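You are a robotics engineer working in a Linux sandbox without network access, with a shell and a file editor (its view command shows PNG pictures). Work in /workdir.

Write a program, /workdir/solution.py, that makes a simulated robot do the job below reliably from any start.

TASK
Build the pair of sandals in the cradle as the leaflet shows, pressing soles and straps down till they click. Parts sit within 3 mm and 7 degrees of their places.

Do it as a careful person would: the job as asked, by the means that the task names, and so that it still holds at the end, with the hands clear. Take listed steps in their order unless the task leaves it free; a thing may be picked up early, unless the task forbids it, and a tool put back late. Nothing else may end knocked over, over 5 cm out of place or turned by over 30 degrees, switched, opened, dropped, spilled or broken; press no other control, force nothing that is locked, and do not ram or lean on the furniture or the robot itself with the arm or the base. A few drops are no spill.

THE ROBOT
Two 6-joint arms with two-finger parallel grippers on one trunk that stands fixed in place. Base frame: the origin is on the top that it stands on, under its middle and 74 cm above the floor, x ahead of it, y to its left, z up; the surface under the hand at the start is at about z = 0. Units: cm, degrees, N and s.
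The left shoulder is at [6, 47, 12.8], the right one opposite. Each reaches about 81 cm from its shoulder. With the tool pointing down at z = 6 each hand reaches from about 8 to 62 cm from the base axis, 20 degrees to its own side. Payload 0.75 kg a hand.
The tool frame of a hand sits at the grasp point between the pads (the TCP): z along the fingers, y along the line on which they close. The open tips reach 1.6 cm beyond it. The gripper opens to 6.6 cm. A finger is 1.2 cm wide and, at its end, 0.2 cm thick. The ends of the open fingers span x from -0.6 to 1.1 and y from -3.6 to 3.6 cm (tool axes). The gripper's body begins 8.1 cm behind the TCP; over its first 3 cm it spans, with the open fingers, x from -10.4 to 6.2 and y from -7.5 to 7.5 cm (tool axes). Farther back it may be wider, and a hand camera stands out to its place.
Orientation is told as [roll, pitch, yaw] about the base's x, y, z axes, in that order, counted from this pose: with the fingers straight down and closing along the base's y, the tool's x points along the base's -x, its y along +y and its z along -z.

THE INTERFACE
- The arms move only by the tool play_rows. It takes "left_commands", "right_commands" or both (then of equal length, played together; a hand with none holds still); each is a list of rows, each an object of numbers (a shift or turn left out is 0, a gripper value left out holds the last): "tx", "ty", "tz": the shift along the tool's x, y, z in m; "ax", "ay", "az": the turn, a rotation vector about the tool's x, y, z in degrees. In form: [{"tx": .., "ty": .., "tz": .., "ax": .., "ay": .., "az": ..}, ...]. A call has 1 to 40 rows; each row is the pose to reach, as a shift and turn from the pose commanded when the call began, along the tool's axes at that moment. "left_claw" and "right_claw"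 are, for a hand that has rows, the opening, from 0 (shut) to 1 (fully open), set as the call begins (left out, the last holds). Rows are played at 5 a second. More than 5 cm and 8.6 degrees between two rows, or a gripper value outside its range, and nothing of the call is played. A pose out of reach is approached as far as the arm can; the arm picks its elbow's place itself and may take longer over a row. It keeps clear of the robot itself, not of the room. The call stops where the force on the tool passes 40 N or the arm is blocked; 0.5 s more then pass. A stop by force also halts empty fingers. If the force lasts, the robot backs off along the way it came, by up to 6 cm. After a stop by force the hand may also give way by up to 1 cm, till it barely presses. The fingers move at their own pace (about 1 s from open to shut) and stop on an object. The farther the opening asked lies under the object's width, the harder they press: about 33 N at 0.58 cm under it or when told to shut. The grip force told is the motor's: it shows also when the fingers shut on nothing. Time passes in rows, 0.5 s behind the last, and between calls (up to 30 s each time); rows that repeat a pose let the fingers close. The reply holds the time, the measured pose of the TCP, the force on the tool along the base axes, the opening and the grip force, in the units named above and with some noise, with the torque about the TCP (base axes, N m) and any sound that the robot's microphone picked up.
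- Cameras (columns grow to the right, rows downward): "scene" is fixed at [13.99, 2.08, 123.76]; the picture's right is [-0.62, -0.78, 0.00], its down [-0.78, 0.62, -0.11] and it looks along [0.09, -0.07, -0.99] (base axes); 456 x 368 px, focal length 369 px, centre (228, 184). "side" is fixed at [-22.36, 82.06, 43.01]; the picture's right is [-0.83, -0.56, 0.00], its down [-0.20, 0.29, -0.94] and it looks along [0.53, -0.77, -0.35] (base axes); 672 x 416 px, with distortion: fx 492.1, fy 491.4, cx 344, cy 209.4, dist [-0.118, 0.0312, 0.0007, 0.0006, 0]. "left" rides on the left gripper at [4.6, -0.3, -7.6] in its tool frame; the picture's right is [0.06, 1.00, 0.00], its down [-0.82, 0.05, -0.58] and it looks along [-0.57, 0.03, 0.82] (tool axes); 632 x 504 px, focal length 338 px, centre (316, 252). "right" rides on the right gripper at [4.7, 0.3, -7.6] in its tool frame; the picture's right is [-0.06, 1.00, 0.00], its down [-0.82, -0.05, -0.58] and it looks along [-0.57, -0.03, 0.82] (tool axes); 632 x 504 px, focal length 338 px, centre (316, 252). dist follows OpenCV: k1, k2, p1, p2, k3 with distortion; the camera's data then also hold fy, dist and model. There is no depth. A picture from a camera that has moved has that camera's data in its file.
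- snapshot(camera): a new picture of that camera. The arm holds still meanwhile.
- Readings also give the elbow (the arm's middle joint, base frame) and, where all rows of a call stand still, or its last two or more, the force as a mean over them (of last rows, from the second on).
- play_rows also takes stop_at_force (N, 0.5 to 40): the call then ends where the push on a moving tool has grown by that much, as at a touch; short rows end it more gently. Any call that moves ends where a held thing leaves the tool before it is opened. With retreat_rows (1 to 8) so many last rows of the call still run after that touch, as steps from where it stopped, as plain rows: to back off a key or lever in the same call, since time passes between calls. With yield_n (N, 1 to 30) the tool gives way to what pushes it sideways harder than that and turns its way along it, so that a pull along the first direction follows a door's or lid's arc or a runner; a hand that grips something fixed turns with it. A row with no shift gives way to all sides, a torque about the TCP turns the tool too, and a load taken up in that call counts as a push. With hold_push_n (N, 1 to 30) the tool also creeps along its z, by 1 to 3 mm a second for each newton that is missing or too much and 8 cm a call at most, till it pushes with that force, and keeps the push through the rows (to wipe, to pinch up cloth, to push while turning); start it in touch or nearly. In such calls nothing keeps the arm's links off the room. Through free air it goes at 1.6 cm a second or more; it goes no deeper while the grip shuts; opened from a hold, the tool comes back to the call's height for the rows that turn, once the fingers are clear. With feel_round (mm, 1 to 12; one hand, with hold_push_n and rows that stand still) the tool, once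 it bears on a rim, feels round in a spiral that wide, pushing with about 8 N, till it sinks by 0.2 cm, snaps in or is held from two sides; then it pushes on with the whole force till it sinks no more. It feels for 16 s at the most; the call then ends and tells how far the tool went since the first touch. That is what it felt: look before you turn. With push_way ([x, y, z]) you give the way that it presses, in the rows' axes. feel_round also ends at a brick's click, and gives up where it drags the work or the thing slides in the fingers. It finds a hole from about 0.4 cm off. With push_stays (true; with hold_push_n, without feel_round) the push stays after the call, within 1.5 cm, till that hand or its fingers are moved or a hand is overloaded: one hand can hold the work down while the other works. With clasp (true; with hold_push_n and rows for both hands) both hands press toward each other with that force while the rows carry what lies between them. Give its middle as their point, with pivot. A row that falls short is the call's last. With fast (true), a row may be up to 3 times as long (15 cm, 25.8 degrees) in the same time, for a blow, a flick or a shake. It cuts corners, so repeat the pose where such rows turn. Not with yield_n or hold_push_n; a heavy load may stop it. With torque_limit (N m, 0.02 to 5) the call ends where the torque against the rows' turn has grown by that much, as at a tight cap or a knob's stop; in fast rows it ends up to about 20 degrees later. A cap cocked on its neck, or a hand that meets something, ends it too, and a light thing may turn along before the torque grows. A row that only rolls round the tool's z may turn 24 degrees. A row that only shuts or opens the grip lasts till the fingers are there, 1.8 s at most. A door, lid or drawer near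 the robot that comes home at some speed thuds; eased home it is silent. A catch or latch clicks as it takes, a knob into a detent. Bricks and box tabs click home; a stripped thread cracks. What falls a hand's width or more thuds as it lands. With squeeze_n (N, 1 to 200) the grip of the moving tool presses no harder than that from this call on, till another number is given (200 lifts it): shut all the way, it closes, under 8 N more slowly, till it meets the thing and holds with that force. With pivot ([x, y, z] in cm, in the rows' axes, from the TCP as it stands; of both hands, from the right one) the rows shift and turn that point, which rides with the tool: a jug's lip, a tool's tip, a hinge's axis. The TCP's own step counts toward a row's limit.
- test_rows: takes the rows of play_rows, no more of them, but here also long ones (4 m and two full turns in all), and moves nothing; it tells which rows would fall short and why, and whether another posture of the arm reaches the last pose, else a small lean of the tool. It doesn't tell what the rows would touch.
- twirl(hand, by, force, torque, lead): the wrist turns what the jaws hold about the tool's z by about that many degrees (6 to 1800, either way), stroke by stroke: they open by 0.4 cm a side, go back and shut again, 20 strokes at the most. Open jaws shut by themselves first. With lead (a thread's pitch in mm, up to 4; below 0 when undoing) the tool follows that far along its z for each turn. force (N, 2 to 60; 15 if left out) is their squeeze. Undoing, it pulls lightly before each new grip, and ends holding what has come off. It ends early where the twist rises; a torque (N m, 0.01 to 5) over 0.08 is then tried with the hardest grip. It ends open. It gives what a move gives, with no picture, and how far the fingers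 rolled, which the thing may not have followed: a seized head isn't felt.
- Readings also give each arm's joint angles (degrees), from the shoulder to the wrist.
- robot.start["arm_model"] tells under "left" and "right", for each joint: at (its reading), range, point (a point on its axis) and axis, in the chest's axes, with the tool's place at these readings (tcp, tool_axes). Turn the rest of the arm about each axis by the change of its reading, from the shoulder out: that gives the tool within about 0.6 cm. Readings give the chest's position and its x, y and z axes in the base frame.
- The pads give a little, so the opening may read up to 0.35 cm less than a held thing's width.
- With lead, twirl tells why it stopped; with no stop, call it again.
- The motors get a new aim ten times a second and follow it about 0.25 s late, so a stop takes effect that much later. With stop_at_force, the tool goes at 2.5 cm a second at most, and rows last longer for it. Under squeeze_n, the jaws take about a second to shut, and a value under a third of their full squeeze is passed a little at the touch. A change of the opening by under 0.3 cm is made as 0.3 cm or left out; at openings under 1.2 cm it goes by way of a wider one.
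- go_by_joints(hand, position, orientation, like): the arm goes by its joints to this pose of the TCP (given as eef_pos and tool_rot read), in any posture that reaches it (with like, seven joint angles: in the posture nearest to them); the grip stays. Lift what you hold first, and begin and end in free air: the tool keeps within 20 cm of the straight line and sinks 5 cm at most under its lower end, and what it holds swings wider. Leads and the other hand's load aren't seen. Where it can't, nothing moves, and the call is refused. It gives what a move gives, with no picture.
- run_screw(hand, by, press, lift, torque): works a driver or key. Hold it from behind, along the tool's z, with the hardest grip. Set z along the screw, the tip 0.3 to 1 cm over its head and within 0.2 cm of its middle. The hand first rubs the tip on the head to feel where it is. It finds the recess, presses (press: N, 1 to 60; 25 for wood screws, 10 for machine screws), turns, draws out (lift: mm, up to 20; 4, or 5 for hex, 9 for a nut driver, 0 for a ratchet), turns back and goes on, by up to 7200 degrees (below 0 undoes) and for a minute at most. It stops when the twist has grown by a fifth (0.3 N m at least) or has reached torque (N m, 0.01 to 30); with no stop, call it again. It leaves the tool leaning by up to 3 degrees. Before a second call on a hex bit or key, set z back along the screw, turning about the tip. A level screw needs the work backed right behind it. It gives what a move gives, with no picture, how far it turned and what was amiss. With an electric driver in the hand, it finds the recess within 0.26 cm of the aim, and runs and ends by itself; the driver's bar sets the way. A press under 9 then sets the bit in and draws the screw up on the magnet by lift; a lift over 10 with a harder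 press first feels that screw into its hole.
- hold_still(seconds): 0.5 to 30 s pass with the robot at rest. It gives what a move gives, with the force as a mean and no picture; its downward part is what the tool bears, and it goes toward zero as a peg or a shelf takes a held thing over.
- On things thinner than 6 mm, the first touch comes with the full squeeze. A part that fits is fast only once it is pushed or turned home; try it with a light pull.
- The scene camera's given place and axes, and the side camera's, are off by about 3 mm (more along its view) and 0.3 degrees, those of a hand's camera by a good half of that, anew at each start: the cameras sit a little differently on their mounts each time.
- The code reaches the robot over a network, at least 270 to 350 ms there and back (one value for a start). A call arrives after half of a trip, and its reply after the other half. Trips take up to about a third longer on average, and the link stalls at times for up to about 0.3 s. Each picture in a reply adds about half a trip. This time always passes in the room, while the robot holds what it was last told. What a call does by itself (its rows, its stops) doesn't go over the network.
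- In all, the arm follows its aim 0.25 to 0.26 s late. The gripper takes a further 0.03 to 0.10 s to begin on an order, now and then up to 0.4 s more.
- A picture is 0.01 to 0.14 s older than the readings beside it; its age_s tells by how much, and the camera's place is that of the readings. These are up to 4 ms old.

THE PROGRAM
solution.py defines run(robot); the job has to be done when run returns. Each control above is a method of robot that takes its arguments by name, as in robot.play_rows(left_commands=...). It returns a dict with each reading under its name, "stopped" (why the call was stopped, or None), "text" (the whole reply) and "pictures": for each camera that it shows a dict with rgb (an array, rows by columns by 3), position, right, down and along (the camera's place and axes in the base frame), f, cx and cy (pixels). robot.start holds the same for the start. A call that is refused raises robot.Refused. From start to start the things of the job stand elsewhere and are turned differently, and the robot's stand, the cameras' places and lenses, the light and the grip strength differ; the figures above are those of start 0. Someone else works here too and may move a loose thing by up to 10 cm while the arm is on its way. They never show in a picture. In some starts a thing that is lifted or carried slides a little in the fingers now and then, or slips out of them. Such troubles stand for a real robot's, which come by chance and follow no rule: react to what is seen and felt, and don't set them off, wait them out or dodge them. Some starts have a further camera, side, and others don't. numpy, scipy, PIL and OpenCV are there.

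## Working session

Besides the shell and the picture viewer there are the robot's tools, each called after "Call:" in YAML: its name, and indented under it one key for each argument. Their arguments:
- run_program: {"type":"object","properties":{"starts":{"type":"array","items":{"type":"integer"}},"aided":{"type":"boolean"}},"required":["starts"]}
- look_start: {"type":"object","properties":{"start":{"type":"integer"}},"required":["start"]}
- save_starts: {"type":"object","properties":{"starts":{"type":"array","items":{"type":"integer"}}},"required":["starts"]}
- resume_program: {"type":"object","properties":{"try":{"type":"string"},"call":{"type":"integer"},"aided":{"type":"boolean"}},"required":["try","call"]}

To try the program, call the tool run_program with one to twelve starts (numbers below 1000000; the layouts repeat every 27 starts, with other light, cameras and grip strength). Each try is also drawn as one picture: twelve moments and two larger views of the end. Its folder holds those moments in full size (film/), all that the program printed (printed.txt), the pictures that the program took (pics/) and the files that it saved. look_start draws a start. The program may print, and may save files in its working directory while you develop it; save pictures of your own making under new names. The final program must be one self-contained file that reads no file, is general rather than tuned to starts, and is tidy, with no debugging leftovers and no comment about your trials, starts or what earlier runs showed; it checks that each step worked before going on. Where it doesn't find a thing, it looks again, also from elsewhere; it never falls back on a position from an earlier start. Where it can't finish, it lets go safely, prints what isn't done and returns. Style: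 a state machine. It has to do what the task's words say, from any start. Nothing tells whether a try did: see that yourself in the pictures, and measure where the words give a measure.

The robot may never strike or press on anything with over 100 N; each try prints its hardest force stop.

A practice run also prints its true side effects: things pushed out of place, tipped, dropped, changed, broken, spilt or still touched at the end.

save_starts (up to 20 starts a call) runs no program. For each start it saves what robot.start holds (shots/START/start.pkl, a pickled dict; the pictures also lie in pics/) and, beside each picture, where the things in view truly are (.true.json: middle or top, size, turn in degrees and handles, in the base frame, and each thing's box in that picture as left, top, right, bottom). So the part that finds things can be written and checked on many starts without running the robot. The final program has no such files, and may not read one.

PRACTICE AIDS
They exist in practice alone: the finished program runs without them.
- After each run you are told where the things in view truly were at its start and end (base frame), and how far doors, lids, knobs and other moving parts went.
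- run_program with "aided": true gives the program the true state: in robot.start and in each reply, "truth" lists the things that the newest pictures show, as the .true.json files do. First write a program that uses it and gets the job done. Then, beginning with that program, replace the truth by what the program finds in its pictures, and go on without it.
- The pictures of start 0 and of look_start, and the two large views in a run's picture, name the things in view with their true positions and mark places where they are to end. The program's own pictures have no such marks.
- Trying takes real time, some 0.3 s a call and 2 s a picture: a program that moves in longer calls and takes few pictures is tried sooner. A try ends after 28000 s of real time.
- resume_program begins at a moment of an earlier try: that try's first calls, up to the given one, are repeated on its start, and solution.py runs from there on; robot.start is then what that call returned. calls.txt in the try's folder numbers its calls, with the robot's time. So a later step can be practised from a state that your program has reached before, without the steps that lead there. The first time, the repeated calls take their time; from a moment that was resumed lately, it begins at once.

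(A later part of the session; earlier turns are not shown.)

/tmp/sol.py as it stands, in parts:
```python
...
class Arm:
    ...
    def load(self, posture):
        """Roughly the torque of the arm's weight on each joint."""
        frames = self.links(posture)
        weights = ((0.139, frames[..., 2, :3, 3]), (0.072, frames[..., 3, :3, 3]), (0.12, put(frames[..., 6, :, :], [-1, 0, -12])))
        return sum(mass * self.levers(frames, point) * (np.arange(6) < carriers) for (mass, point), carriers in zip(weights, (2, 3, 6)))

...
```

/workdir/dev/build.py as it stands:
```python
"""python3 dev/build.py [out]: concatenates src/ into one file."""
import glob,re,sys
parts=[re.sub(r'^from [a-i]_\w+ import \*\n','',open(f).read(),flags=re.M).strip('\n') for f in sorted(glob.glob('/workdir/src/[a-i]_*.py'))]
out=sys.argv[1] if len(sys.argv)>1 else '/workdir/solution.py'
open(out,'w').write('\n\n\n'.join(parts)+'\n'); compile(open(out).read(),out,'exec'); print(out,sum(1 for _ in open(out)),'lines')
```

```bash
cd /workdir; grep -n -B14 -A14 TROUBLE runs/023_start18/log.txt | cut -c1-220 | head -60; grep -n -B14 -A16 TROUBLE runs/023_start3/log.txt | cut -c1-220 | head -60
```

```text
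1-  set_up @0 0s
2-  find_cradle @4 4s
3-  calibrate @7 5s
4-    confirm 97 False moved [0.00 0.00 0.00] 0.0 [440 103] truth d=[8.20 -16.96 1.30] yaw -120.0 tilt 0
5-    confirm 97 False moved [0.00 0.00 0.00] 0.0 [425 105] truth d=[1.54 11.84 1.30] yaw 8.0 tilt 0
6-    stock 38 views: 16 loose 0 built; outsole [30.4 -20.4 0.8] t0; outsole [23.6 19.4 0.7] t0; cork midsole [47.2 -4.4 0.9] t0; cork midsole [30.2 -30.5 0.9] t0; heel cushion [7.9 -17.2 0.7] t0; heel cushion [40.6 47.9
7-  approach @97 115s
8-MOVE outsole -1 at [30 -20 1] c2.0 right w5.0+1.6 b0 q [49 11 119 0 50 42] > [58 26 91 0 62 58] 
9-    confirm 99 True moved [-0.02 -0.03 -0.02] 0.1 [135 135] truth d=[-0.09 -0.03 -0.02] yaw 8.0 tilt 0
10-  take @99 124s
11-    close_in 3 [-0.06 0.11 -0.08] rot [-0.2 0.2 0.1]
12-    confirm 103 False moved [0.00 0.00 0.00] 0.0 [107   7] truth d=[9.51 2.57 -0.02] yaw 7.0 tilt 0
13:TROUBLE 103 take the outsole isn't where it was
14-  recover @103 126s
15-  search @106 129s
16-    confirm 111 False moved [0.00 0.00 0.00] 0.0 [227  91] truth d=[8.20 -16.96 1.30] yaw -120.0 tilt 0
17-    confirm 111 False moved [0.00 0.00 0.00] 0.0 [444 117] truth d=[11.14 14.44 1.30] yaw 7.0 tilt 0
18-    stock 2 views: 16 loose 0 built; outsole [23.6 19.4 0.7] t0; cork midsole [47.2 -4.4 0.9] t0; cork midsole [30.2 -30.5 0.9] t0; heel cushion [7.9 -17.2 0.7] t0; heel cushion [40.6 47.9 0.8] t0; footbed [32.2 -40.0
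19-  approach @111 135s
20-MOVE outsole -1 at [21 -23 1] c2.0 right w5.0+1.6 b0 q [62 -2 137 0 45 -125] > [58 25 93 0 61 -121] 
21-    confirm 114 True moved [0.03 0.02 0.02] 0.1 [95 95] truth d=[-0.03 -0.02 -0.05] yaw 7.0 tilt 0
22-  take @114 138s
23-    close_in 3 [-0.05 0.01 0.09] rot [0.0 0.0 -0.1]
24-    confirm 118 True moved [-0.00 0.01 -0.01] 0.0 [190 190] truth d=[-0.03 -0.01 -0.06] yaw 7.0 tilt 0
25-    sink 119 1.79 went [0.08 -0.02 -1.79] F [-1.0, 0.0, 2.9] 
26-  weigh_up @121 145s
27-    held 122 [-0.08 0.06 0.07 -0.20 -0.35 -1.42] [83 83] sq -0.045 op 3.89 truth d=[-0.29 0.09 -0.25] yaw 9.0 tilt 0
336-    sink 484 0.50 went [-0.01 -0.02 -0.39] F [0.7, 1.6, 6.4] proud 0.11
337-  push @484 594s
338-    bear 486 6 went [0.00 0.00 -0.01] [0.0 -0.0 0.1] F [1.0, 1.1, 11.7]
339-    bear 487 6 went [-0.01 -0.02 -0.02] [-0.0 0.0 -0.2] F [-0.7, -1.8, 15.9]
340-    bear 488 6 went [-0.01 -0.02 -0.00] [-0.0 0.0 -0.0] F [-3.2, -1.9, 19.4]
341-    heard 489 snap
342-    bear 489 6 went [-0.03 0.02 -0.13] [-0.1 0.1 0.1] F [2.4, 4.0, 26.2]
343-DONE middle strap -1 @ 492
344-  approach @492 603s
345-MOVE ankle strap -1 at [39 -51 1] c5.0 right w4.6+1.8 b68 q [-12 -3 142 16 20 155] > [81 27 112 -80 68 137] 
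346-    confirm 497 True moved [-0.01 -0.02 0.09] 0.0 [168 144] truth d=[0.13 0.06 0.09] yaw 131.0 tilt 90
347-  take @497 609s
348-    close_in 3 [0.02 -0.04 -0.03] rot [0.1 0.0 -0.4]
349-    confirm 501 False moved [0.00 0.00 0.00] 0.0 [303  19] truth d=[4.13 6.16 0.09] yaw -168.0 tilt 90
350:TROUBLE 501 take the ankle strap isn't where it was
351-  recover @501 611s
352-  search @504 613s
353-    confirm 512 False moved [0.00 0.00 0.00] 0.0 [303  19] truth d=[3.06 -15.46 4.73] yaw -74.0 tilt 90
354-    confirm 512 False moved [0.00 0.00 0.00] 0.0 [303  19] truth d=[3.11 -26.99 4.73] yaw -74.0 tilt 90
355-    stock 3 views: 4 loose 12 built; heel strap [42.5 33.6 1.6] t30; heel strap [56.8 -30.0 0.8] t45; ankle strap [28.0 18.0 0.8] t90; ankle strap [34.5 -57.3 0.8] t90
356-  approach @512 621s
357-MOVE ankle strap -1 at [35 -57 1] c3.0 right w0.3+1.8 b90 q [-2 -1 142 -44 44 118] > [-7 14 121 32 63 -133] ASIDE [34 -42 1]
358-    confirm 514 True moved [0.05 -0.03 -0.03] 0.3 [255 202] truth d=[0.15 0.02 -0.07] yaw -168.0 tilt 90
359-  take @514 623s
360-    close_in 3 [0.02 0.08 0.05] rot [-0.1 0.3 0.4]
361-    confirm 518 True moved [-0.01 0.04 0.06] 0.2 [468 326] truth d=[0.13 0.06 -0.01] yaw -168.0 tilt 90
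362-    sink 519 1.70 went [0.04 0.03 -1.67] F [1.0, -1.3, 2.8] 
363-  weigh_up @521 629s
364-    held 522 [0.07 -0.03 -0.05 -0.34 0.85 -3.07] [148  80] sq 0.000 op 0.4 truth d=[0.27 -0.04 -0.21] yaw -166.0 tilt 90
365-    to ankle strap -1 at [34 -57 4] c0.5 right w0.3+1.8 b90 q [-2 -6 140 -39 49 110] > [21 12 124 48 41 -99] ASIDE [34 -24 1]
366-  set_down @524 635s
```

```bash
cd /workdir; cp solution.py dev/stub.py; cat dev/stub.py; python3 dev/build.py
```

```text
import sys; sys.path.insert(0,'/workdir/dev')
import devrun
from devrun import run
devrun.G.stop=lambda j,name: len(j.troubles)>7
/workdir/solution.py 2247 lines
```

Call:
run_program:
  starts: [49,32]

```text
start 49: the program ran to its end; ended at 1559 s after 831 calls; force stops 0; side effects: none; picture: runs/024_start49/film.png
truly, at the start (base frame, cm): left outsole middle [30.7, 14.7, 0.8], turned 0.0 degrees; heel cushion middle [39.8, 23.2, 0.8], turned 0.0 degrees; right outsole middle [48.0, -3.9, 0.8], turned 88.0 degrees; heel cushion middle [42.8, -52.5, 0.8], turned 176.0 degrees; left cork midsole middle [20.5, 23.3, 0.9], turned 2.0 degrees; left footbed middle [31.4, 33.6, 0.4], turned 7.0 degrees; heel strap middle [32.2, 47.0, 0.9], turned -81.0 degrees; ankle strap middle [43.2, 45.9, 0.8], turned 107.0 degrees; middle strap middle [26.8, 34.7, 1.5], turned 120.0 degrees; toe strap middle [15.6, 31.6, 0.8], turned 90.0 degrees; right cork midsole middle [31.2, -24.8, 0.9], turned 7.0 degrees; right footbed middle [31.1, -37.7, 0.4], turned 1.0 degrees; heel strap middle [33.3, -45.8, 0.9], turned -141.0 degrees; ankle strap middle [19.9, -37.5, 1.1], turned -176.0 degrees; middle strap middle [42.5, -58.6, 0.8], turned 130.0 degrees; toe strap middle [34.5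, -55.8, 0.8], turned -71.0 degrees
truly, at the end (base frame, cm): left outsole middle [32.1, 2.6, 2.0], turned 0.0 degrees; heel cushion middle [25.8, 2.6, 3.4], turned -3.0 degrees; right outsole middle [32.3, -8.5, 2.0], turned 0.0 degrees; heel cushion middle [26.0, -8.5, 3.4], turned 31.0 degrees; left cork midsole middle [32.1, 2.6, 3.0], turned 0.0 degrees; left footbed middle [32.1, 2.6, 3.9], turned 0.0 degrees; heel strap middle [26.3, 2.7, 5.1], turned 1.0 degrees; ankle strap middle [31.4, 2.8, 5.4], turned -179.0 degrees; middle strap middle [34.4, 2.8, 4.9], turned -180.0 degrees; toe strap middle [37.3, 2.5, 4.5], turned -180.0 degrees; right cork midsole middle [32.3, -8.5, 3.0], turned 0.0 degrees; right footbed middle [32.3, -8.5, 3.9], turned 0.0 degrees; heel strap middle [26.4, -8.6, 5.1], turned 0.0 degrees; ankle strap middle [31.6, -8.7, 5.4], turned 180.0 degrees; middle strap middle [34.5, -8.7, 4.9], turned 180.0 degrees; toe strap middle [37.4, -8.4, 4.5], turned -179.0 degrees
Both sandals are built.

start 32: the program ran to its end; ended at 1435 s after 745 calls; force stops 0; side effects: none; picture: runs/024_start32/film.png
truly, at the start (base frame, cm): left outsole middle [24.1, 13.3, 0.8], turned 19.0 degrees; heel cushion middle [57.2, 21.0, 0.8], turned -31.0 degrees; right outsole middle [27.7, -27.5, 0.8], turned -25.0 degrees; heel cushion middle [59.5, -38.6, 0.8], turned -60.0 degrees; left cork midsole middle [29.7, 25.0, 0.9], turned -2.0 degrees; left footbed middle [27.1, 38.7, 0.4], turned -28.0 degrees; heel strap middle [59.7, 48.2, 0.9], turned -112.0 degrees; ankle strap middle [31.6, 44.2, 0.8], turned 39.0 degrees; middle strap middle [46.8, -8.6, 0.8], turned -143.0 degrees; toe strap middle [60.4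, 30.0, 0.8], turned 153.0 degrees; right cork midsole middle [30.2, -55.0, 0.9], turned 90.0 degrees; right footbed middle [31.4, -39.6, 0.4], turned 1.0 degrees; heel strap middle [46.1, -31.8, 1.6], turned 159.0 degrees; ankle strap middle [46.9, 2.3, 0.8], turned 59.0 degrees; middle strap middle [44.3, -53.7, 0.8], turned 63.0 degrees; toe strap middle [23.3, -41.1, 1.2], turned -116.0 degrees
truly, at the end (base frame, cm): left outsole middle [32.2, 2.5, 2.0], turned 0.0 degrees; heel cushion middle [26.0, 2.5, 3.4], turned -126.0 degrees; right outsole middle [32.1, -8.6, 2.0], turned 0.0 degrees; heel cushion middle [25.9, -8.6, 3.4], turned -101.0 degrees; left cork midsole middle [32.2, 2.5, 3.0], turned 0.0 degrees; left footbed middle [32.2, 2.5, 3.9], turned 0.0 degrees; heel strap middle [26.4, 2.6, 5.1], turned 0.0 degrees; ankle strap middle [31.5, 2.7, 5.4], turned -179.0 degrees; middle strap middle [34.5, 2.7, 4.9], turned -179.0 degrees; toe strap middle [37.4, 2.4, 4.5], turned 180.0 degrees; right cork midsole middle [32.1, -8.6, 3.0], turned 0.0 degrees; right footbed middle [32.1, -8.6, 3.9], turned 0.0 degrees; heel strap middle [26.3, -8.7, 5.1], turned 0.0 degrees; ankle strap middle [31.4, -8.8, 5.4], turned -180.0 degrees; middle strap middle [34.4, -8.8, 4.9], turned -179.0 degrees; toe strap middle [37.3, -8.5, 4.5], turned -180.0 degrees
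Both sandals are built.
```

View /workdir/runs/024_start49/film.png

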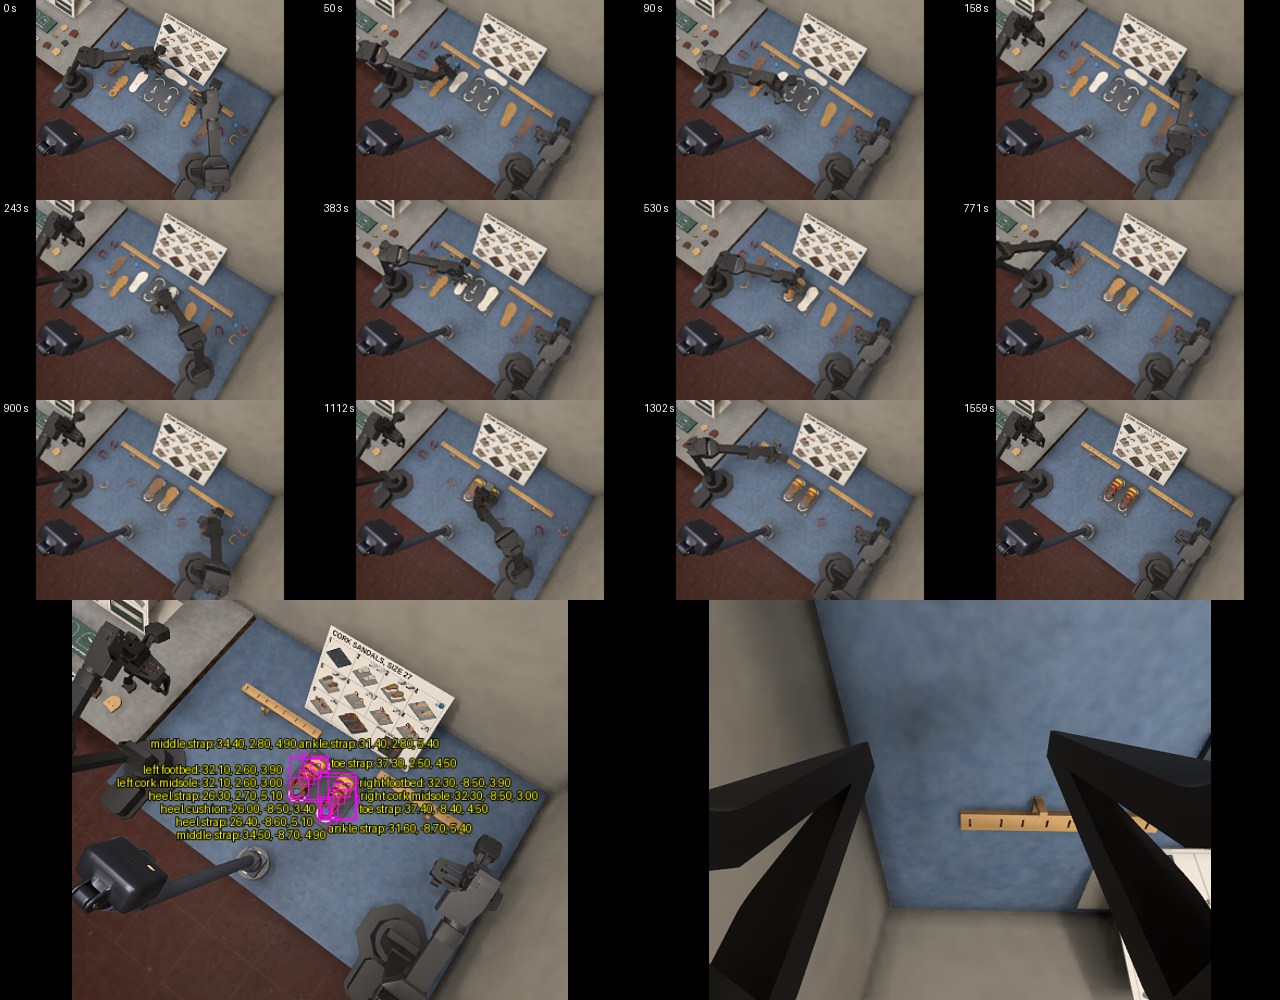

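```bash
cd /workdir; ls runs/024_start49 runs/024_start49/film; cp solution.py dev/fallback_024.py
```

```text
runs/024_start49:
calls.txt
film
film.png
pics
printed.txt
solution.py

runs/024_start49/film:
00_0s.png
01_50s.png
02_90s.png
03_158s.png
04_243s.png
05_383s.png
06_530s.png
07_771s.png
08_900s.png
09_1112s.png
10_1302s.png
11_1559s.png
```

```bash
cd /workdir; cat src/b_shapes.py | sed -n 100,289p; ls runs/024_start49/pics | tail -8
```

```text
                spots = start[:2] + np.linspace(enter[k], leave[k], count)[..., None] * rays[k, :2]
                cells = np.rint((spots - first[:2]) * 40).astype(int).clip(0, np.array(mask.shape[::-1]) - 1)
                hidden[k] = mask[cells[..., Y], cells[..., X]].any(0)
        return hidden

    def draw(self, canvas, project, pose):
        """Fills the body's silhouette."""
        for prism in self.prisms:
            rings = [np.round(np.clip(project(put(pose, ends)), -4000, 4000) * 16).astype(np.int32) for ends in prism]
            for end in (0, 1):
                cv2.fillPoly(canvas, [ring[end] for ring in rings], 1, shift=4)
            low, high = rings[0]
            for wall in np.stack([low, high, np.roll(high, 1, 0), np.roll(low, 1, 0)], 1):
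                cv2.fillConvexPoly(canvas, wall, 1, shift=4)
        return canvas


# The left sole, toes toward +x; the right one is its mirror image.
SOLE = np.array([
    [-8.576, -0.048], [-8.019, -1.504], [-6.85, -2.236], [-5.42, -2.43], [-3.925, -2.36], [-2.022, -2.294],
    [-0.712, -2.347], [0.845, -2.672], [2.741, -3.212], [4.037, -3.364], [5.351, -3.331], [6.95, -2.8],
    [8.177, -1.674], [8.576, -0.132], [8.049, 1.37], [6.958, 2.434], [5.706, 3.072], [4.133, 3.363],
    [2.423, 3.329], [1.031, 3.116], [-0.622, 2.831], [-2.043, 2.698], [-3.832, 2.628], [-5.084, 2.604],
    [-6.732, 2.382], [-8.097, 1.511]])
# The pairs of slots: middle x and y, half the distance between the two, length.
SLOTS = {"heel strap": (-3.946, 0.14, 2.02, 1.508), "ankle strap": (-0.68, 0.215, 2.052, 1.707),
         "middle strap": (2.242, 0.181, 2.542, 1.707), "toe strap": (5.164, -0.113, 2.601, 1.707)}
# The middle line of an arched strap, as y and z from the top of a leg to the crown.
ARCHES = {"toe strap": [(2.601, 1.578), (2.534, 2.317), (2.17, 3.093), (1.277, 3.702), (0, 3.872)],
          "middle strap": [(2.542, 1.832), (2.484, 2.8), (2.103, 3.767), (1.229, 4.466), (0, 4.643)],
          "ankle strap": [(2.052, 1.906), (2.162, 3.283), (1.905, 4.526), (1.153, 5.387), (0, 5.625)]}
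LOOP = [(-0.67, 2.024), (-1.807, 1.93), (-3.009, 1.636), (-4.0, 0.905), (-4.341, 0)]
PLATE, OUTSOLE, MIDSOLE, FOOTBED, CUSHION = 1.17, 0.88, 1.4, 0.72, 1.62
POCKET, PEGS = (-6.27, 0.05), ((-1.99, 0.05), (6.88, 0.05))
ACROSS = spin(Z, 90) @ spin(X, 90)


def make_outsole(side):
    shape = Shape(WHITE)
    shape.add_prism(spline(SOLE, 78, True)[0] * [1, side], 0, OUTSOLE)
    for x, y in PEGS:
        shape.add_solid(circle(x, y * side, 0.33, 8), OUTSOLE, OUTSOLE + 0.65)
    return shape


def make_midsole(side):
    shape = Shape(CORK)
    shape.add_prism(spline(SOLE, 78, True)[0] * [1, side], 0, MIDSOLE)
    shape.add_solid(circle(PEGS[1][X], PEGS[1][Y] * side, 0.28, 8), MIDSOLE, MIDSOLE + 0.4)
    shape.add_mark(circle(*POCKET, 1.21) * [1, side], MIDSOLE)
    for (x, y, half, length), way in itertools.product(SLOTS.values(), (-1, 1)):
        shape.add_mark(box(x, y * side + way * half, length / 2, 0.185), MIDSOLE)
    return shape


def make_footbed(side):
    curve, normals = spline(SOLE, 104, True)
    curve = curve - 0.05 * normals
    rims = []
    for way, rim in ((-1, curve[:53]), (1, np.r_[curve[52:], curve[:1]][::-1])):
        points = rim
        for x, y, half, length in SLOTS.values():
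            rear, front = x - length / 2 - 0.06, x + length / 2 + 0.06
            outer, inner = np.interp([rear, front], *rim.T), y + way * (half - 0.245)
            notch = [(rear, outer[0]), (rear, inner), (front, inner), (front, outer[1])]
            points = np.r_[points[points[:, X] < rear - 0.1], notch, points[points[:, X] > front + 0.1]]
        rims.append(points)
    shape = Shape(BROWN)
    shape.add_prism(np.r_[rims[0], rims[1][-2:0:-1]] * [1, side], 0, FOOTBED, holes=[circle(*POCKET, 1.23) * [1, side]])
    return shape


def make_cushion():
    shape = Shape(BLUE)
    profile = [(1.035, 0), (1.11, 0.12), (1.167, 0.4), (1.167, CUSHION - 0.4), (1.11, CUSHION - 0.12), (1.035, CUSHION)]
    shape.add_walls([level(circle(0, 0, radius, 48), z) for radius, z in profile])
    shape.add_mark(circle(0, 0, 1.035, 48), CUSHION)
    shape.add_solid(circle(0, 0, 1.08), 0.04, CUSHION - 0.04)
    return shape


def arch(name, count):
    half = np.array(ARCHES[name])
    return spline(np.r_[half, half[-2::-1] * [-1, 1]], count)


def make_arch(name, paint):
    line, normals = arch(name, 25)
    shape, half = Shape(paint), line[0, 0]
    shape.add_mark(circle(0, 0, 0.28, 10), line[12, 1] + 0.16)
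    for stitches in (-0.635, -0.565, 0.565, 0.635):
        shape.add_line(level(line + 0.14 * normals, stitches), level(normals, 0), ACROSS)
    line = np.r_[[(half, 0), (half, 0.26)], line, [(-half, 0.26), (-half, 0)]]
    normals = np.r_[[(1, 0)] * 3, normals[1:-1], [(-1, 0)] * 3] * np.r_[0.06, [0.14] * 27, 0.06][:, None]
    width = np.tile(np.r_[0.62, [0.775] * 27, 0.62], 2)
    shape.add_prism(np.r_[line + normals, (line - normals)[::-1]], -width, width, ACROSS)
    return shape


def loop(count):
    return spline(np.r_[LOOP, np.array(LOOP)[-2::-1] * [1, -1]], count)


def make_heel_strap():
    shape = Shape(RED)
    width = np.array([0.49, 0.67, 0.67, 0.67, 0.67, 0.49])
    for y in (-2.024, 2.024):
        post = np.c_[y + np.array([0.055, 0.133, 0.133, -0.133, -0.133, -0.055]), [0, 0.29, 5.15, 5.15, 0.29, 0]]
        shape.add_prism(post, -width, width, ACROSS)
    line, normals = loop(21)
    shape.add_prism(np.r_[line + 0.128 * normals, (line - 0.128 * normals)[::-1]], 3.9, 5.09)
    return shape


def resting(shape, *turns):
    """Poses of a shape that lies on a level top, turned these ways, with its middle over the origin."""
    poses = [turn @ shift(*-shape.middle) for turn in turns]
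    return [raised(pose, -put(pose, shape.corners)[:, Z].min()) for pose in poses]


def seat(side):
    return shift(-0.016, 5.549 * side, PLATE + 0.06)


def make_cradle():
    shape = Shape(GREY)
    shape.add_prism(box(0, 0, 10.406, 10.957), 0, PLATE)
    for x, y in box(0, 0, 9.518, 9.989):
        shape.add_mark(circle(x, y, 0.465, 10), PLATE + 0.03)
    curve, normals = spline(SOLE, 500, True)
    for side, (first, last) in itertools.product((1, -1), ((-50, 54), (200, 291))):
        k = np.linspace(first, last, 20).round().astype(int)
        wall = np.r_[curve[k] + 0.575 * normals[k], (curve[k] + 0.109 * normals[k])[::-1]] * [1, side]
        shape.add_prism(wall + seat(side)[:2, 3], PLATE, PLATE + 0.5, foot=False)
    return shape


def make_rack(side):
    shape = Shape(CORK)
    shape.add_prism(box(0, 0, 1.675, 16.4), 0, 1.38)
    shape.add_prism(box(-4.26, 4.1 * side, 0.43, 0.58), 0, 4.12)
    shape.add_prism(box(-2.75, 4.1 * side, 1.08, 0.58), 0, 0.54)
    for y in (-14.36, -10.244, -6.65, -1.545, 2.081, 6.112, 9.679, 14.89):
        shape.add_mark(box(0, y * side, 0.82, 0.187), 1.38)
    return shape


def make_leaflet():
    shape = Shape(WHITE)
    shape.add_prism(EASEL, -21, 21, spin(X, 90))
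    return shape


EASEL = np.array([[-9.65, 0], [5.65, 26.5], [9.65, 0]])
# The bench that the cradle is screwed to, in the cradle's axes. Walls stand behind it and to its right.
BENCH_FROM, BENCH_TO = np.array([-40, -60.7]), np.array([42, 60])
CRADLE, LEAFLET = make_cradle(), make_leaflet()
RACKS = {side: make_rack(side) for side in (1, -1)}

# The hand as convex pieces, in tool axes. A finger's y counts from its pad.
FINGERTIP = np.array([[0.78, 0.03, 1.85], [-0.22, 0, 1.77], [-2.146, 0.537, -3.5], [1.526, 2.069, -2.2]])
FINGER = [np.r_[FINGERTIP, [[-2.5, 0.62, -4.5], [-2.5, 2.6, -4.5], [2.3, 0.5, -2.9], [1.75, 2.5, -3.0]]],
          np.r_[[(x, y, z) for x, z in circle(1.85, -3.75, 1.05, 10) for y in (0.5, 2.65)],
                grid([-2.4, 2.1], [0.6, 2.7], [-4.4, -5.6])]]
BODY = [grid([-2.4, 2.4], [-6, 6], [-7.8, -5.6]), grid([-2.4, 3.2], [-7.5, 7.5], [-10.6, -7.8]),
        grid([3, 6.3], [-1.6, 1.6], [-10, -6.8]), grid([-2.8, 2.8], [-3, 3], [-22.5, -10.6]),
        np.array([(x, y, z) for x, z in ((-9.2, -8.2), (-10.5, -11.5), (-6.6, -13.3), (-2, -12.5), (-5, -10))
                  for y in (-2.4, 2.4)])]
PAD, TIP = np.array([0.28, 0, 1.3]), np.array([0.28, 0, 1.8])


def skin(pieces, spacing):
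    """Points spread over the surfaces of convex pieces."""
    points = [*pieces]
    for piece in pieces:
        for a, b, c in piece[ConvexHull(piece).simplices]:
            parts = np.linspace(0, 1, int(max(norm(b - a), norm(c - a), norm(c - b)) / spacing) + 2)
            parts = grid(parts, parts)
            points.append(a + parts[parts.sum(1) < 1.001] @ [b - a, c - a])
    points = np.concatenate(points)
    return points[np.unique(np.floor(points / spacing), axis=0, return_index=True)[1]]


FINGER_SKIN, BODY_SKIN = np.r_[FINGERTIP, skin(FINGER[:1], 0.55), skin(FINGER[1:], 1.3)], skin(BODY, 2.2)


def fingers(points, opening):
    """The same points on the one finger and then on the other."""
    points = points + np.multiply.outer(opening, [[0, 0.5, 0]])
    return np.concatenate([points, points * [1, -1, 1]], -2)
861_left.json
861_left.png
865_left.json
865_left.png
868_left.json
868_left.png
876_left.json
876_left.png
```

```bash
cd /workdir; python3 - <<'E'
import json
d=json.load(open('shots/0/pics/000_scene.true.json')) if __import__('os').path.exists('shots/0/pics/000_scene.true.json') else None
import glob
print(glob.glob('shots/0/**/*',recursive=True))
if d:
    for t in (d if isinstance(d,list) else d.get('things',d)):
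        if 'strap' in str(t): print(t)
E
```

```text
['shots/0/start.pkl', 'shots/0/pics', 'shots/0/pics/000_scene.png', 'shots/0/pics/000_left.json', 'shots/0/pics/000_left.png', 'shots/0/pics/000_side.true.json', 'shots/0/pics/000_scene.json', 'shots/0/pics/000_scene.true.json', 'shots/0/pics/000_right.true.json', 'shots/0/pics/000_right.png', 'shots/0/pics/000_left.true.json', 'shots/0/pics/000_side.json', 'shots/0/pics/000_right.json', 'shots/0/pics/000_side.png']
{'name': 'heel strap', 'centre': [1.5, 28.0, 0.9], 'size': [5.2, 4.4, 5.2], 'yaw': 0.0, 'tilt': 45, 'foot_top_z': [-2.8, 4.5], 'box': [178, 294, 199, 318]}
{'name': 'ankle strap', 'centre': [56.3, 38.8, 0.8], 'size': [1.6, 4.7, 5.8], 'yaw': 138.0, 'tilt': 90, 'foot_top_z': [0.0, 1.6], 'box': [53, 185, 74, 204]}
{'name': 'middle strap', 'centre': [50.5, 21.3, 0.8], 'size': [1.6, 5.4, 4.8], 'yaw': 147.0, 'tilt': 90, 'foot_top_z': [0.0, 1.6], 'box': [106, 169, 125, 187]}
{'name': 'toe strap', 'centre': [29.3, 32.6, 0.8], 'size': [1.6, 5.5, 4.0], 'yaw': 53.0, 'tilt': 90, 'foot_top_z': [0.0, 1.6], 'box': [118, 238, 135, 256]}
{'name': 'heel strap', 'centre': [41.2, -57.1, 0.9], 'size': [5.2, 4.4, 5.2], 'yaw': 57.0, 'tilt': 45, 'foot_top_z': [-2.8, 4.5], 'box': [304, 49, 323, 67]}
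{'name': 'ankle strap', 'centre': [43.3, -15.0, 0.8], 'size': [1.6, 4.7, 5.8], 'yaw': -165.0, 'tilt': 90, 'foot_top_z': [0.0, 1.6], 'box': [204, 120, 223, 137]}
{'name': 'middle strap', 'centre': [51.7, -47.8, 0.8], 'size': [1.6, 5.4, 4.8], 'yaw': 104.0, 'tilt': 90, 'foot_top_z': [0.0, 1.6], 'box': [266, 44, 280, 61]}
{'name': 'toe strap', 'centre': [31.5, -50.3, 1.5], 'size': [1.6, 5.5, 4.0], 'yaw': 58.0, 'tilt': 90, 'foot_top_z': [0.7, 2.3], 'box': [306, 84, 324, 101]}
```

```bash
cd /workdir; cp dev/stub.py solution.py; df -h /workdir | tail -1; du -sh runs
```

```text
/dev/vda        252G  3.3G   78G   5% /
1.8G	runs
```

Call:
run_program:
  starts: [27,29,33,34,35,36]
  aided: true

```text
start 27: the program ran to its end; ended at 1460 s after 770 calls; force stops 0; side effects: none; picture: runs/025_start27/film.png
truly, at the start (base frame, cm): left outsole middle [25.0, 8.5, 0.8], turned -3.0 degrees; heel cushion middle [22.3, 42.5, 0.8], turned -6.0 degrees; right outsole middle [21.1, -24.1, 0.8], turned 175.0 degrees; heel cushion middle [24.3, -63.4, 0.8], turned -152.0 degrees; left cork midsole middle [24.4, 19.6, 0.9], turned 5.0 degrees; left footbed middle [13.8, 29.2, 0.4], turned -4.0 degrees; heel strap middle [1.5, 28.0, 0.9], turned 0.0 degrees; ankle strap middle [56.3, 38.8, 0.8], turned 138.0 degrees; middle strap middle [50.5, 21.3, 0.8], turned 147.0 degrees; toe strap middle [29.3, 32.6, 0.8], turned 53.0 degrees; right cork midsole middle [25.4, -36.2, 0.9], turned -5.0 degrees; right footbed middle [26.4, -49.3, 0.4], turned 5.0 degrees; heel strap middle [41.2, -57.1, 0.9], turned 57.0 degrees; ankle strap middle [43.3, -15.0, 0.8], turned -165.0 degrees; middle strap middle [51.7, -47.8, 0.8], turned 104.0 degrees;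 toe strap middle [31.5, -50.3, 1.5], turned 58.0 degrees
truly, at the end (base frame, cm): left outsole middle [27.1, -2.4, 2.0], turned 0.0 degrees; heel cushion middle [20.8, -2.4, 3.4], turned -142.0 degrees; right outsole middle [27.3, -13.6, 2.0], turned 0.0 degrees; heel cushion middle [21.0, -13.7, 3.4], turned 170.0 degrees; left cork midsole middle [27.1, -2.4, 3.0], turned 1.0 degrees; left footbed middle [27.1, -2.4, 3.9], turned 1.0 degrees; heel strap middle [21.3, -2.3, 5.1], turned 1.0 degrees; ankle strap middle [26.4, -2.2, 5.4], turned -180.0 degrees; middle strap middle [29.4, -2.2, 4.9], turned -180.0 degrees; toe strap middle [32.3, -2.5, 4.5], turned -180.0 degrees; right cork midsole middle [27.3, -13.6, 3.0], turned 0.0 degrees; right footbed middle [27.3, -13.6, 3.9], turned 0.0 degrees; heel strap middle [21.4, -13.8, 5.1], turned 0.0 degrees; ankle strap middle [26.6, -13.8, 5.4], turned -180.0 degrees; middle strap middle [29.5, -13.8, 4.9], turned -180.0 degrees; toe strap middle [32.4, -13.5, 4.5], turned -180.0 degrees
Both sandals are built.
calls 770 moves 20 troubles 1 1052s

start 29: the program ran to its end; ended at 709 s after 346 calls; force stops 0; side effects: none; picture: runs/025_start29/film.png
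truly, at the start (base frame, cm): left outsole middle [26.9, 13.3, 0.8], turned -18.0 degrees; heel cushion middle [27.7, 41.4, 0.8], turned 85.0 degrees; right outsole middle [27.8, -19.5, 0.8], turned -6.0 degrees; heel cushion middle [39.4, -59.7, 0.8], turned -167.0 degrees; left cork midsole middle [30.0, 24.4, 0.9], turned 2.0 degrees; left footbed middle [28.2, 33.7, 0.4], turned -1.0 degrees; heel strap middle [36.1, 42.2, 0.9], turned 129.0 degrees; ankle strap middle [54.3, 42.9, 0.8], turned 50.0 degrees; middle strap middle [56.7, 26.1, 0.8], turned -123.0 degrees; toe strap middle [42.4, 18.7, 0.8], turned 5.0 degrees; right cork midsole middle [18.3, -31.5, 0.9], turned -4.0 degrees; right footbed middle [26.0, -43.0, 0.4], turned -11.0 degrees; heel strap middle [24.6, -44.8, 1.4], turned 175.0 degrees; ankle strap middle [63.0, -42.7, 0.8], turned 107.0 degrees; middle strap middle [29.0, -53.1, 0.8], turned -94.0 degrees; toe strap middle [19.7, -54.7, 0.8], turned 64.0 degrees
truly, at the end (base frame, cm): left outsole middle [26.9, 13.3, 0.8], turned -18.0 degrees; heel cushion middle [27.7, 41.4, 0.8], turned 85.0 degrees; right outsole middle [27.8, -19.5, 0.8], turned -6.0 degrees; heel cushion middle [39.4, -59.7, 0.8], turned -167.0 degrees; left cork midsole middle [30.0, 24.4, 0.9], turned 2.0 degrees; left footbed middle [28.2, 33.7, 0.4], turned -1.0 degrees; heel strap middle [36.1, 42.2, 0.9], turned 129.0 degrees; ankle strap middle [54.3, 42.9, 0.8], turned 50.0 degrees; middle strap middle [56.7, 26.1, 0.8], turned -123.0 degrees; toe strap middle [42.4, 18.7, 0.8], turned 5.0 degrees; right cork midsole middle [18.3, -31.5, 0.9], turned -4.0 degrees; right footbed middle [26.0, -43.0, 0.4], turned -11.0 degrees; heel strap middle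 [24.6, -44.8, 1.4], turned 175.0 degrees; ankle strap middle [63.0, -42.7, 0.8], turned 107.0 degrees; middle strap middle [29.0, -53.1, 0.8], turned -94.0 degrees; toe strap middle [19.7, -54.7, 0.8], turned 64.0 degrees
Not done: left outsole, right outsole, left cork midsole, right cork midsole, left heel cushion, right heel cushion, left footbed, right footbed, left toe strap, right toe strap, left middle strap, right middle strap, left ankle strap, right ankle strap, left heel strap, right heel strap. Last trouble: the right arm finds no free way.
calls 346 moves 0 troubles 8 416s

start 33: the program ran to its end; ended at 1363 s after 699 calls; force stops 0; side effects: none; picture: runs/025_start33/film.png
truly, at the start (base frame, cm): left outsole middle [25.7, 15.2, 0.8], turned -176.0 degrees; heel cushion middle [29.3, 42.1, 0.8], turned 90.0 degrees; right outsole middle [31.2, -20.2, 0.8], turned -12.0 degrees; heel cushion middle [34.5, -56.9, 0.8], turned -147.0 degrees; left cork midsole middle [25.1, 24.6, 0.9], turned -1.0 degrees; left footbed middle [28.0, 34.9, 0.4], turned -5.0 degrees; heel strap middle [41.1, 42.4, 0.9], turned 178.0 degrees; ankle strap middle [48.4, 50.0, 0.8], turned -52.0 degrees; middle strap middle [62.3, 21.9, 0.8], turned -164.0 degrees; toe strap middle [11.5, 30.0, 0.8], turned 86.0 degrees; right cork midsole middle [30.7, -30.7, 0.9], turned 0.0 degrees; right footbed middle [30.7, -40.6, 0.4], turned 0.0 degrees; heel strap middle [60.3, -41.5, 0.9], turned -83.0 degrees; ankle strap middle [29.8, -49.3, 0.8], turned -104.0 degrees; middle strap middle [63.0, -34.8, 0.8], turned -125.0 degrees; toe strap middle [21.2, -38.4, 1.2], turned 154.0 degrees
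truly, at the end (base frame, cm): left outsole middle [32.2, 2.6, 2.0], turned 0.0 degrees; heel cushion middle [25.9, 2.7, 3.4], turned 79.0 degrees; right outsole middle [32.2, -8.6, 2.0], turned 0.0 degrees; heel cushion middle [25.9, -8.6, 3.4], turned 174.0 degrees; left cork midsole middle [32.2, 2.6, 3.0], turned 0.0 degrees; left footbed middle [32.2, 2.6, 3.9], turned -1.0 degrees; heel strap middle [26.3, 2.7, 5.1], turned 0.0 degrees; ankle strap middle [31.5, 2.8, 5.4], turned 179.0 degrees; middle strap middle [34.4, 2.7, 4.9], turned -180.0 degrees; toe strap middle [37.3, 2.4, 4.5], turned 180.0 degrees; right cork midsole middle [32.2, -8.6, 3.0], turned 0.0 degrees; right footbed middle [32.2, -8.6, 3.9], turned 0.0 degrees; heel strap middle [26.3, -8.7, 5.1], turned 0.0 degrees; ankle strap middle [31.5, -8.8, 5.4], turned 180.0 degrees; middle strap middle [34.4, -8.7, 4.9], turned -179.0 degrees; toe strap middle [37.3, -8.4, 4.5], turned -180.0 degrees
Both sandals are built.
calls 699 moves 24 troubles 0 968s

start 34: the program ran to its end; ended at 1479 s after 749 calls; force stops 0; side effects: none; picture: runs/025_start34/film.png
truly, at the start (base frame, cm): left outsole middle [20.4, 12.4, 0.8], turned 163.0 degrees; heel cushion middle [54.1, 34.2, 0.8], turned -36.0 degrees; right outsole middle [33.4, -21.6, 0.8], turned -4.0 degrees; heel cushion middle [53.4, -38.5, 0.8], turned 160.0 degrees; left cork midsole middle [29.0, 24.7, 0.9], turned -4.0 degrees; left footbed middle [29.8, 34.5, 0.4], turned 0.0 degrees; heel strap middle [58.8, 39.4, 0.9], turned 84.0 degrees; ankle strap middle [47.8, -0.4, 0.8], turned -98.0 degrees; middle strap middle [40.5, 34.9, 1.2], turned -2.0 degrees; toe strap middle [32.4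, 46.4, 0.8], turned -144.0 degrees; right cork midsole middle [10.6, -29.3, 0.9], turned 6.0 degrees; right footbed middle [34.5, -37.9, 0.4], turned -10.0 degrees; heel strap middle [32.7, -52.6, 0.9], turned 119.0 degrees; ankle strap middle [47.6, -12.7, 0.8], turned -12.0 degrees; middle strap middle [42.2, -47.2, 0.8], turned -37.0 degrees; toe strap middle [28.2, -35.1, 1.2], turned 134.0 degrees
truly, at the end (base frame, cm): left outsole middle [32.2, 2.6, 2.0], turned 0.0 degrees; heel cushion middle [25.9, 2.6, 3.4], turned -33.0 degrees; right outsole middle [32.2, -8.6, 2.0], turned -1.0 degrees; heel cushion middle [25.9, -8.6, 3.4], turned 166.0 degrees; left cork midsole middle [32.2, 2.6, 3.0], turned 0.0 degrees; left footbed middle [32.2, 2.6, 3.9], turned 1.0 degrees; heel strap middle [26.3, 2.7, 5.1], turned 1.0 degrees; ankle strap middle [31.5, 2.8, 5.4], turned -180.0 degrees; middle strap middle [34.4, 2.8, 4.9], turned -180.0 degrees; toe strap middle [37.3, 2.5, 4.5], turned -180.0 degrees; right cork midsole middle [32.2, -8.6, 3.0], turned 0.0 degrees; right footbed middle [32.2, -8.6, 3.9], turned 0.0 degrees; heel strap middle [26.3, -8.7, 5.1], turned 0.0 degrees; ankle strap middle [31.5, -8.8, 5.4], turned 180.0 degrees; middle strap middle [34.4, -8.7, 4.9], turned 179.0 degrees; toe strap middle [37.4, -8.5, 4.5], turned 180.0 degrees
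Both sandals are built.
calls 749 moves 22 troubles 1 1043s

start 35: the program ran to its end; ended at 845 s after 405 calls; force stops 0; side effects: sd footbed right is still touched; picture: runs/025_start35/film.png
truly, at the start (base frame, cm): left outsole middle [26.8, 20.4, 0.8], turned -4.0 degrees; heel cushion middle [12.1, 3.4, 0.8], turned -65.0 degrees; right outsole middle [16.8, -15.6, 0.8], turned 2.0 degrees; heel cushion middle [47.1, -43.3, 0.8], turned 20.0 degrees; left cork midsole middle [28.8, 30.5, 0.9], turned 2.0 degrees; left footbed middle [25.7, 39.6, 0.4], turned 0.0 degrees; heel strap middle [34.5, 43.7, 0.9], turned -125.0 degrees; ankle strap middle [24.1, 49.9, 0.8], turned 158.0 degrees; middle strap middle [8.4, 22.4, 0.8], turned 70.0 degrees; toe strap middle [42.1, 47.0, 2.0], turned 69.0 degrees; right cork midsole middle [24.5, -25.4, 0.9], turned -1.0 degrees; right footbed middle [25.7, -35.6, 0.4], turned 0.0 degrees; heel strap middle [20.9, -52.6, 0.9], turned -50.0 degrees; ankle strap middle [34.9, -34.0, 1.3], turned 27.0 degrees; middle strap middle [25.8, -34.1, 1.5], turned 47.0 degrees; toe strap middle [24.7, -42.3, 0.8], turned -20.0 degrees
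truly, at the end (base frame, cm): left outsole middle [27.2, 7.5, 2.0], turned 0.0 degrees; heel cushion middle [21.0, 7.6, 3.4], turned -89.0 degrees; right outsole middle [27.2, -3.5, 2.0], turned 0.0 degrees; heel cushion middle [21.0, -3.6, 3.4], turned -113.0 degrees; left cork midsole middle [27.2, 7.5, 3.0], turned 0.0 degrees; left footbed middle [27.2, 7.5, 3.9], turned -1.0 degrees; heel strap middle [28.2, 23.7, 0.9], turned 20.0 degrees; ankle strap middle [24.1, 49.9, 0.8], turned 158.0 degrees; middle strap middle [8.4, 22.4, 0.8], turned 70.0 degrees; toe strap middle [42.1, 47.0, 2.0], turned 69.0 degrees; right cork midsole middle [27.2, -3.5, 3.0], turned 0.0 degrees; right footbed middle [26.9, -35.7, 17.4], turned 0.0 degrees; heel strap middle [20.9, -52.6, 0.9], turned -50.0 degrees; ankle strap middle [31.0, -18.0, 0.8], turned -173.0 degrees; middle strap middle [21.9, -21.0, 0.8], turned -118.0 degrees; toe strap middle [24.7, -42.3, 0.8], turned -20.0 degrees
Not done: right footbed, left toe strap, right toe strap, left middle strap, right middle strap, left ankle strap, right ankle strap, left heel strap, right heel strap. Last trouble: there is no place to put the footbed.
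calls 405 moves 11 troubles 8 656s

start 36: the program ran to its end; ended at 1440 s after 719 calls; force stops 0; side effects: none; picture: runs/025_start36/film.png
truly, at the start (base frame, cm): left outsole middle [33.9, 15.4, 0.8], turned -4.0 degrees; heel cushion middle [51.8, 24.5, 0.8], turned 150.0 degrees; right outsole middle [33.3, -19.8, 0.8], turned 1.0 degrees; heel cushion middle [20.9, -52.5, 0.8], turned 177.0 degrees; left cork midsole middle [30.9, 24.9, 0.9], turned -2.0 degrees; left footbed middle [25.6, 35.9, 0.4], turned 12.0 degrees; heel strap middle [38.7, 36.5, 0.9], turned -96.0 degrees; ankle strap middle [47.7, -1.2, 0.8], turned 41.0 degrees; middle strap middle [50.7, 45.6, 0.8], turned -65.0 degrees; toe strap middle [33.7, 48.0, 0.8], turned -160.0 degrees; right cork midsole middle [30.2, -29.7, 0.9], turned -5.0 degrees; right footbed middle [28.8, -41.8, 0.4], turned -8.0 degrees; heel strap middle [13.3, -31.6, 0.9], turned -119.0 degrees; ankle strap middle [48.2, -10.4, 0.8], turned -102.0 degrees; middle strap middle [34.2, -39.4, 1.3], turned 82.0 degrees; toe strap middle [59.1, -28.9, 0.8], turned -7.0 degrees
truly, at the end (base frame, cm): left outsole middle [32.2, 2.5, 2.0], turned 0.0 degrees; heel cushion middle [26.0, 2.6, 3.4], turned 23.0 degrees; right outsole middle [32.3, -8.6, 2.0], turned 0.0 degrees; heel cushion middle [26.0, -8.7, 3.4], turned 123.0 degrees; left cork midsole middle [32.2, 2.5, 3.0], turned 0.0 degrees; left footbed middle [32.2, 2.6, 3.9], turned 0.0 degrees; heel strap middle [26.4, 2.7, 5.1], turned 0.0 degrees; ankle strap middle [31.5, 2.8, 5.4], turned -180.0 degrees; middle strap middle [34.5, 2.7, 4.9], turned -180.0 degrees; toe strap middle [37.4, 2.5, 4.5], turned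 179.0 degrees; right cork midsole middle [32.3, -8.6, 3.0], turned 0.0 degrees; right footbed middle [32.3, -8.6, 3.9], turned 1.0 degrees; heel strap middle [26.4, -8.8, 5.1], turned 0.0 degrees; ankle strap middle [31.6, -8.8, 5.4], turned -180.0 degrees; middle strap middle [34.5, -8.8, 4.9], turned -179.0 degrees; toe strap middle [37.4, -8.4, 4.5], turned -180.0 degrees
Both sandals are built.
calls 719 moves 20 troubles 1 1039s
```

```bash
cd /workdir; cut -c1-200 runs/025_start29/log.txt | head -40; echo; grep -n -B22 -A10 -m1 TROUBLE runs/025_start35/log.txt | cut -c1-220; grep TROUBLE runs/025_start35/log.txt
```

```text
  set_up @0 0s
  find_cradle @4 3s
  calibrate @7 5s
TROUBLE 83 calibrate the right arm finds no free way
  recover @83 86s
  calibrate @86 89s
TROUBLE 86 calibrate the right arm finds no free way
  recover @86 94s
  calibrate @89 98s
TROUBLE 89 calibrate the right arm finds no free way
  recover @89 110s
  calibrate @92 114s
TROUBLE 195 calibrate the right arm finds no free way
  recover @195 233s
  calibrate @198 237s
TROUBLE 198 calibrate the right arm finds no free way
  recover @198 240s
  calibrate @201 243s
TROUBLE 201 calibrate the right arm finds no free way
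  recover @201 246s
  calibrate @204 249s
TROUBLE 204 calibrate the right arm finds no free way
  recover @204 253s
  calibrate @207 256s
TROUBLE 346 calibrate the right arm finds no free way
  recover @346 416s

221-MOVE ankle strap -1 at [35 -34 1] c2.8 right w4.6+1.8 b54 q [43 1 140 -49 38 -77] > [30 12 128 58 42 71] ASIDE [31 -18 1]
222-    confirm 353 True moved [-0.04 0.01 0.17] 0.5 [181 158] truth d=[0.14 0.13 0.08] yaw 27.0 tilt 84
223-  take @353 585s
224-    close_in 3 [-0.00 -0.10 -0.05] rot [0.2 0.1 0.1]
225-    confirm 357 True moved [-0.02 -0.01 -0.07] 1.4 [353 328] truth d=[0.12 0.12 0.01] yaw 27.0 tilt 84
226-    sink 358 1.57 went [0.06 -0.00 -1.64] F [0.0, 1.4, 3.4] 
227-  weigh_up @360 592s
228-    held 361 [-0.13 -0.01 0.06 0.36 -2.54 -0.41] [149 147] sq -0.000 op 4.58 truth d=[0.08 0.24 -0.08] yaw 24.0 tilt 83
229-    to ankle strap -1 at [35 -34 4] c1.2 right w4.6+1.8 b51 q [43 -4 139 -44 43 -84] > [29 13 128 63 42 66] ASIDE [31 -18 1]
230-  set_down @364 601s
231-    held 365 [-0.01 -0.00 -0.01 -0.04 -0.61 -0.15] [148 142] sq -0.000 op 4.58 truth d=[0.01 0.05 0.02] yaw -61.0 tilt 91
232-    close_in 3 [-0.03 0.03 0.03] rot [0.1 -0.1 0.1]
233-    sink 369 1.03 went [0.04 0.02 -0.93] F [1.1, 1.1, 4.2] 
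234-  approach @372 609s
235-MOVE footbed -1 at [26 -36 0] c3.2 right w3.5+1.8 b-14 q [28 -6 143 9 56 -152] > [62 31 80 14 77 -116] 
236-    confirm 376 True moved [-0.02 -0.03 -0.02] 0.2 [167 165] truth d=[0.16 0.03 -0.14] yaw 0.0 tilt 0
237-  take @376 614s
238-    close_in 3 [-0.03 0.00 -0.11] rot [-0.1 0.0 0.1]
239-    confirm 380 True moved [-0.01 0.01 0.00] 0.0 [329 306] truth d=[0.15 0.04 -0.14] yaw 0.0 tilt 0
240-    sink 381 1.68 went [-0.01 0.02 -1.51] F [1.0, 0.9, 3.4] 
241-  weigh_up @383 620s
242-    held 384 [-0.07 0.01 -0.04 -0.11 0.90 -0.66] [118  95] sq -0.031 op 3.11 truth d=[0.00 0.04 -0.01] yaw 0.0 tilt 1
243:TROUBLE 384 weigh_up there is no place to put the footbed
244-  recover @384 621s
245-  weigh_up @386 625s
246-    held 387 [0.00 -0.00 -0.01 0.01 0.08 0.06] [118  94] sq -0.032 op 3.11 truth d=[0.14 0.10 0.02] yaw 1.0 tilt 0
247-TROUBLE 387 weigh_up there is no place to put the footbed
248-  recover @387 627s
249-  weigh_up @389 630s
250-    held 390 [0.00 -0.00 0.00 -0.01 -0.06 0.00] [118  92] sq -0.033 op 3.11 truth d=[0.17 0.15 0.05] yaw 1.0 tilt 0
251-TROUBLE 390 weigh_up there is no place to put the footbed
252-  recover @390 632s
253-  weigh_up @392 634s
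TROUBLE 384 weigh_up there is no place to put the footbed
TROUBLE 387 weigh_up there is no place to put the footbed
TROUBLE 390 weigh_up there is no place to put the footbed
TROUBLE 393 weigh_up there is no place to put the footbed
TROUBLE 396 weigh_up there is no place to put the footbed
TROUBLE 399 weigh_up there is no place to put the footbed
TROUBLE 402 weigh_up there is no place to put the footbed
TROUBLE 405 weigh_up there is no place to put the footbed
```

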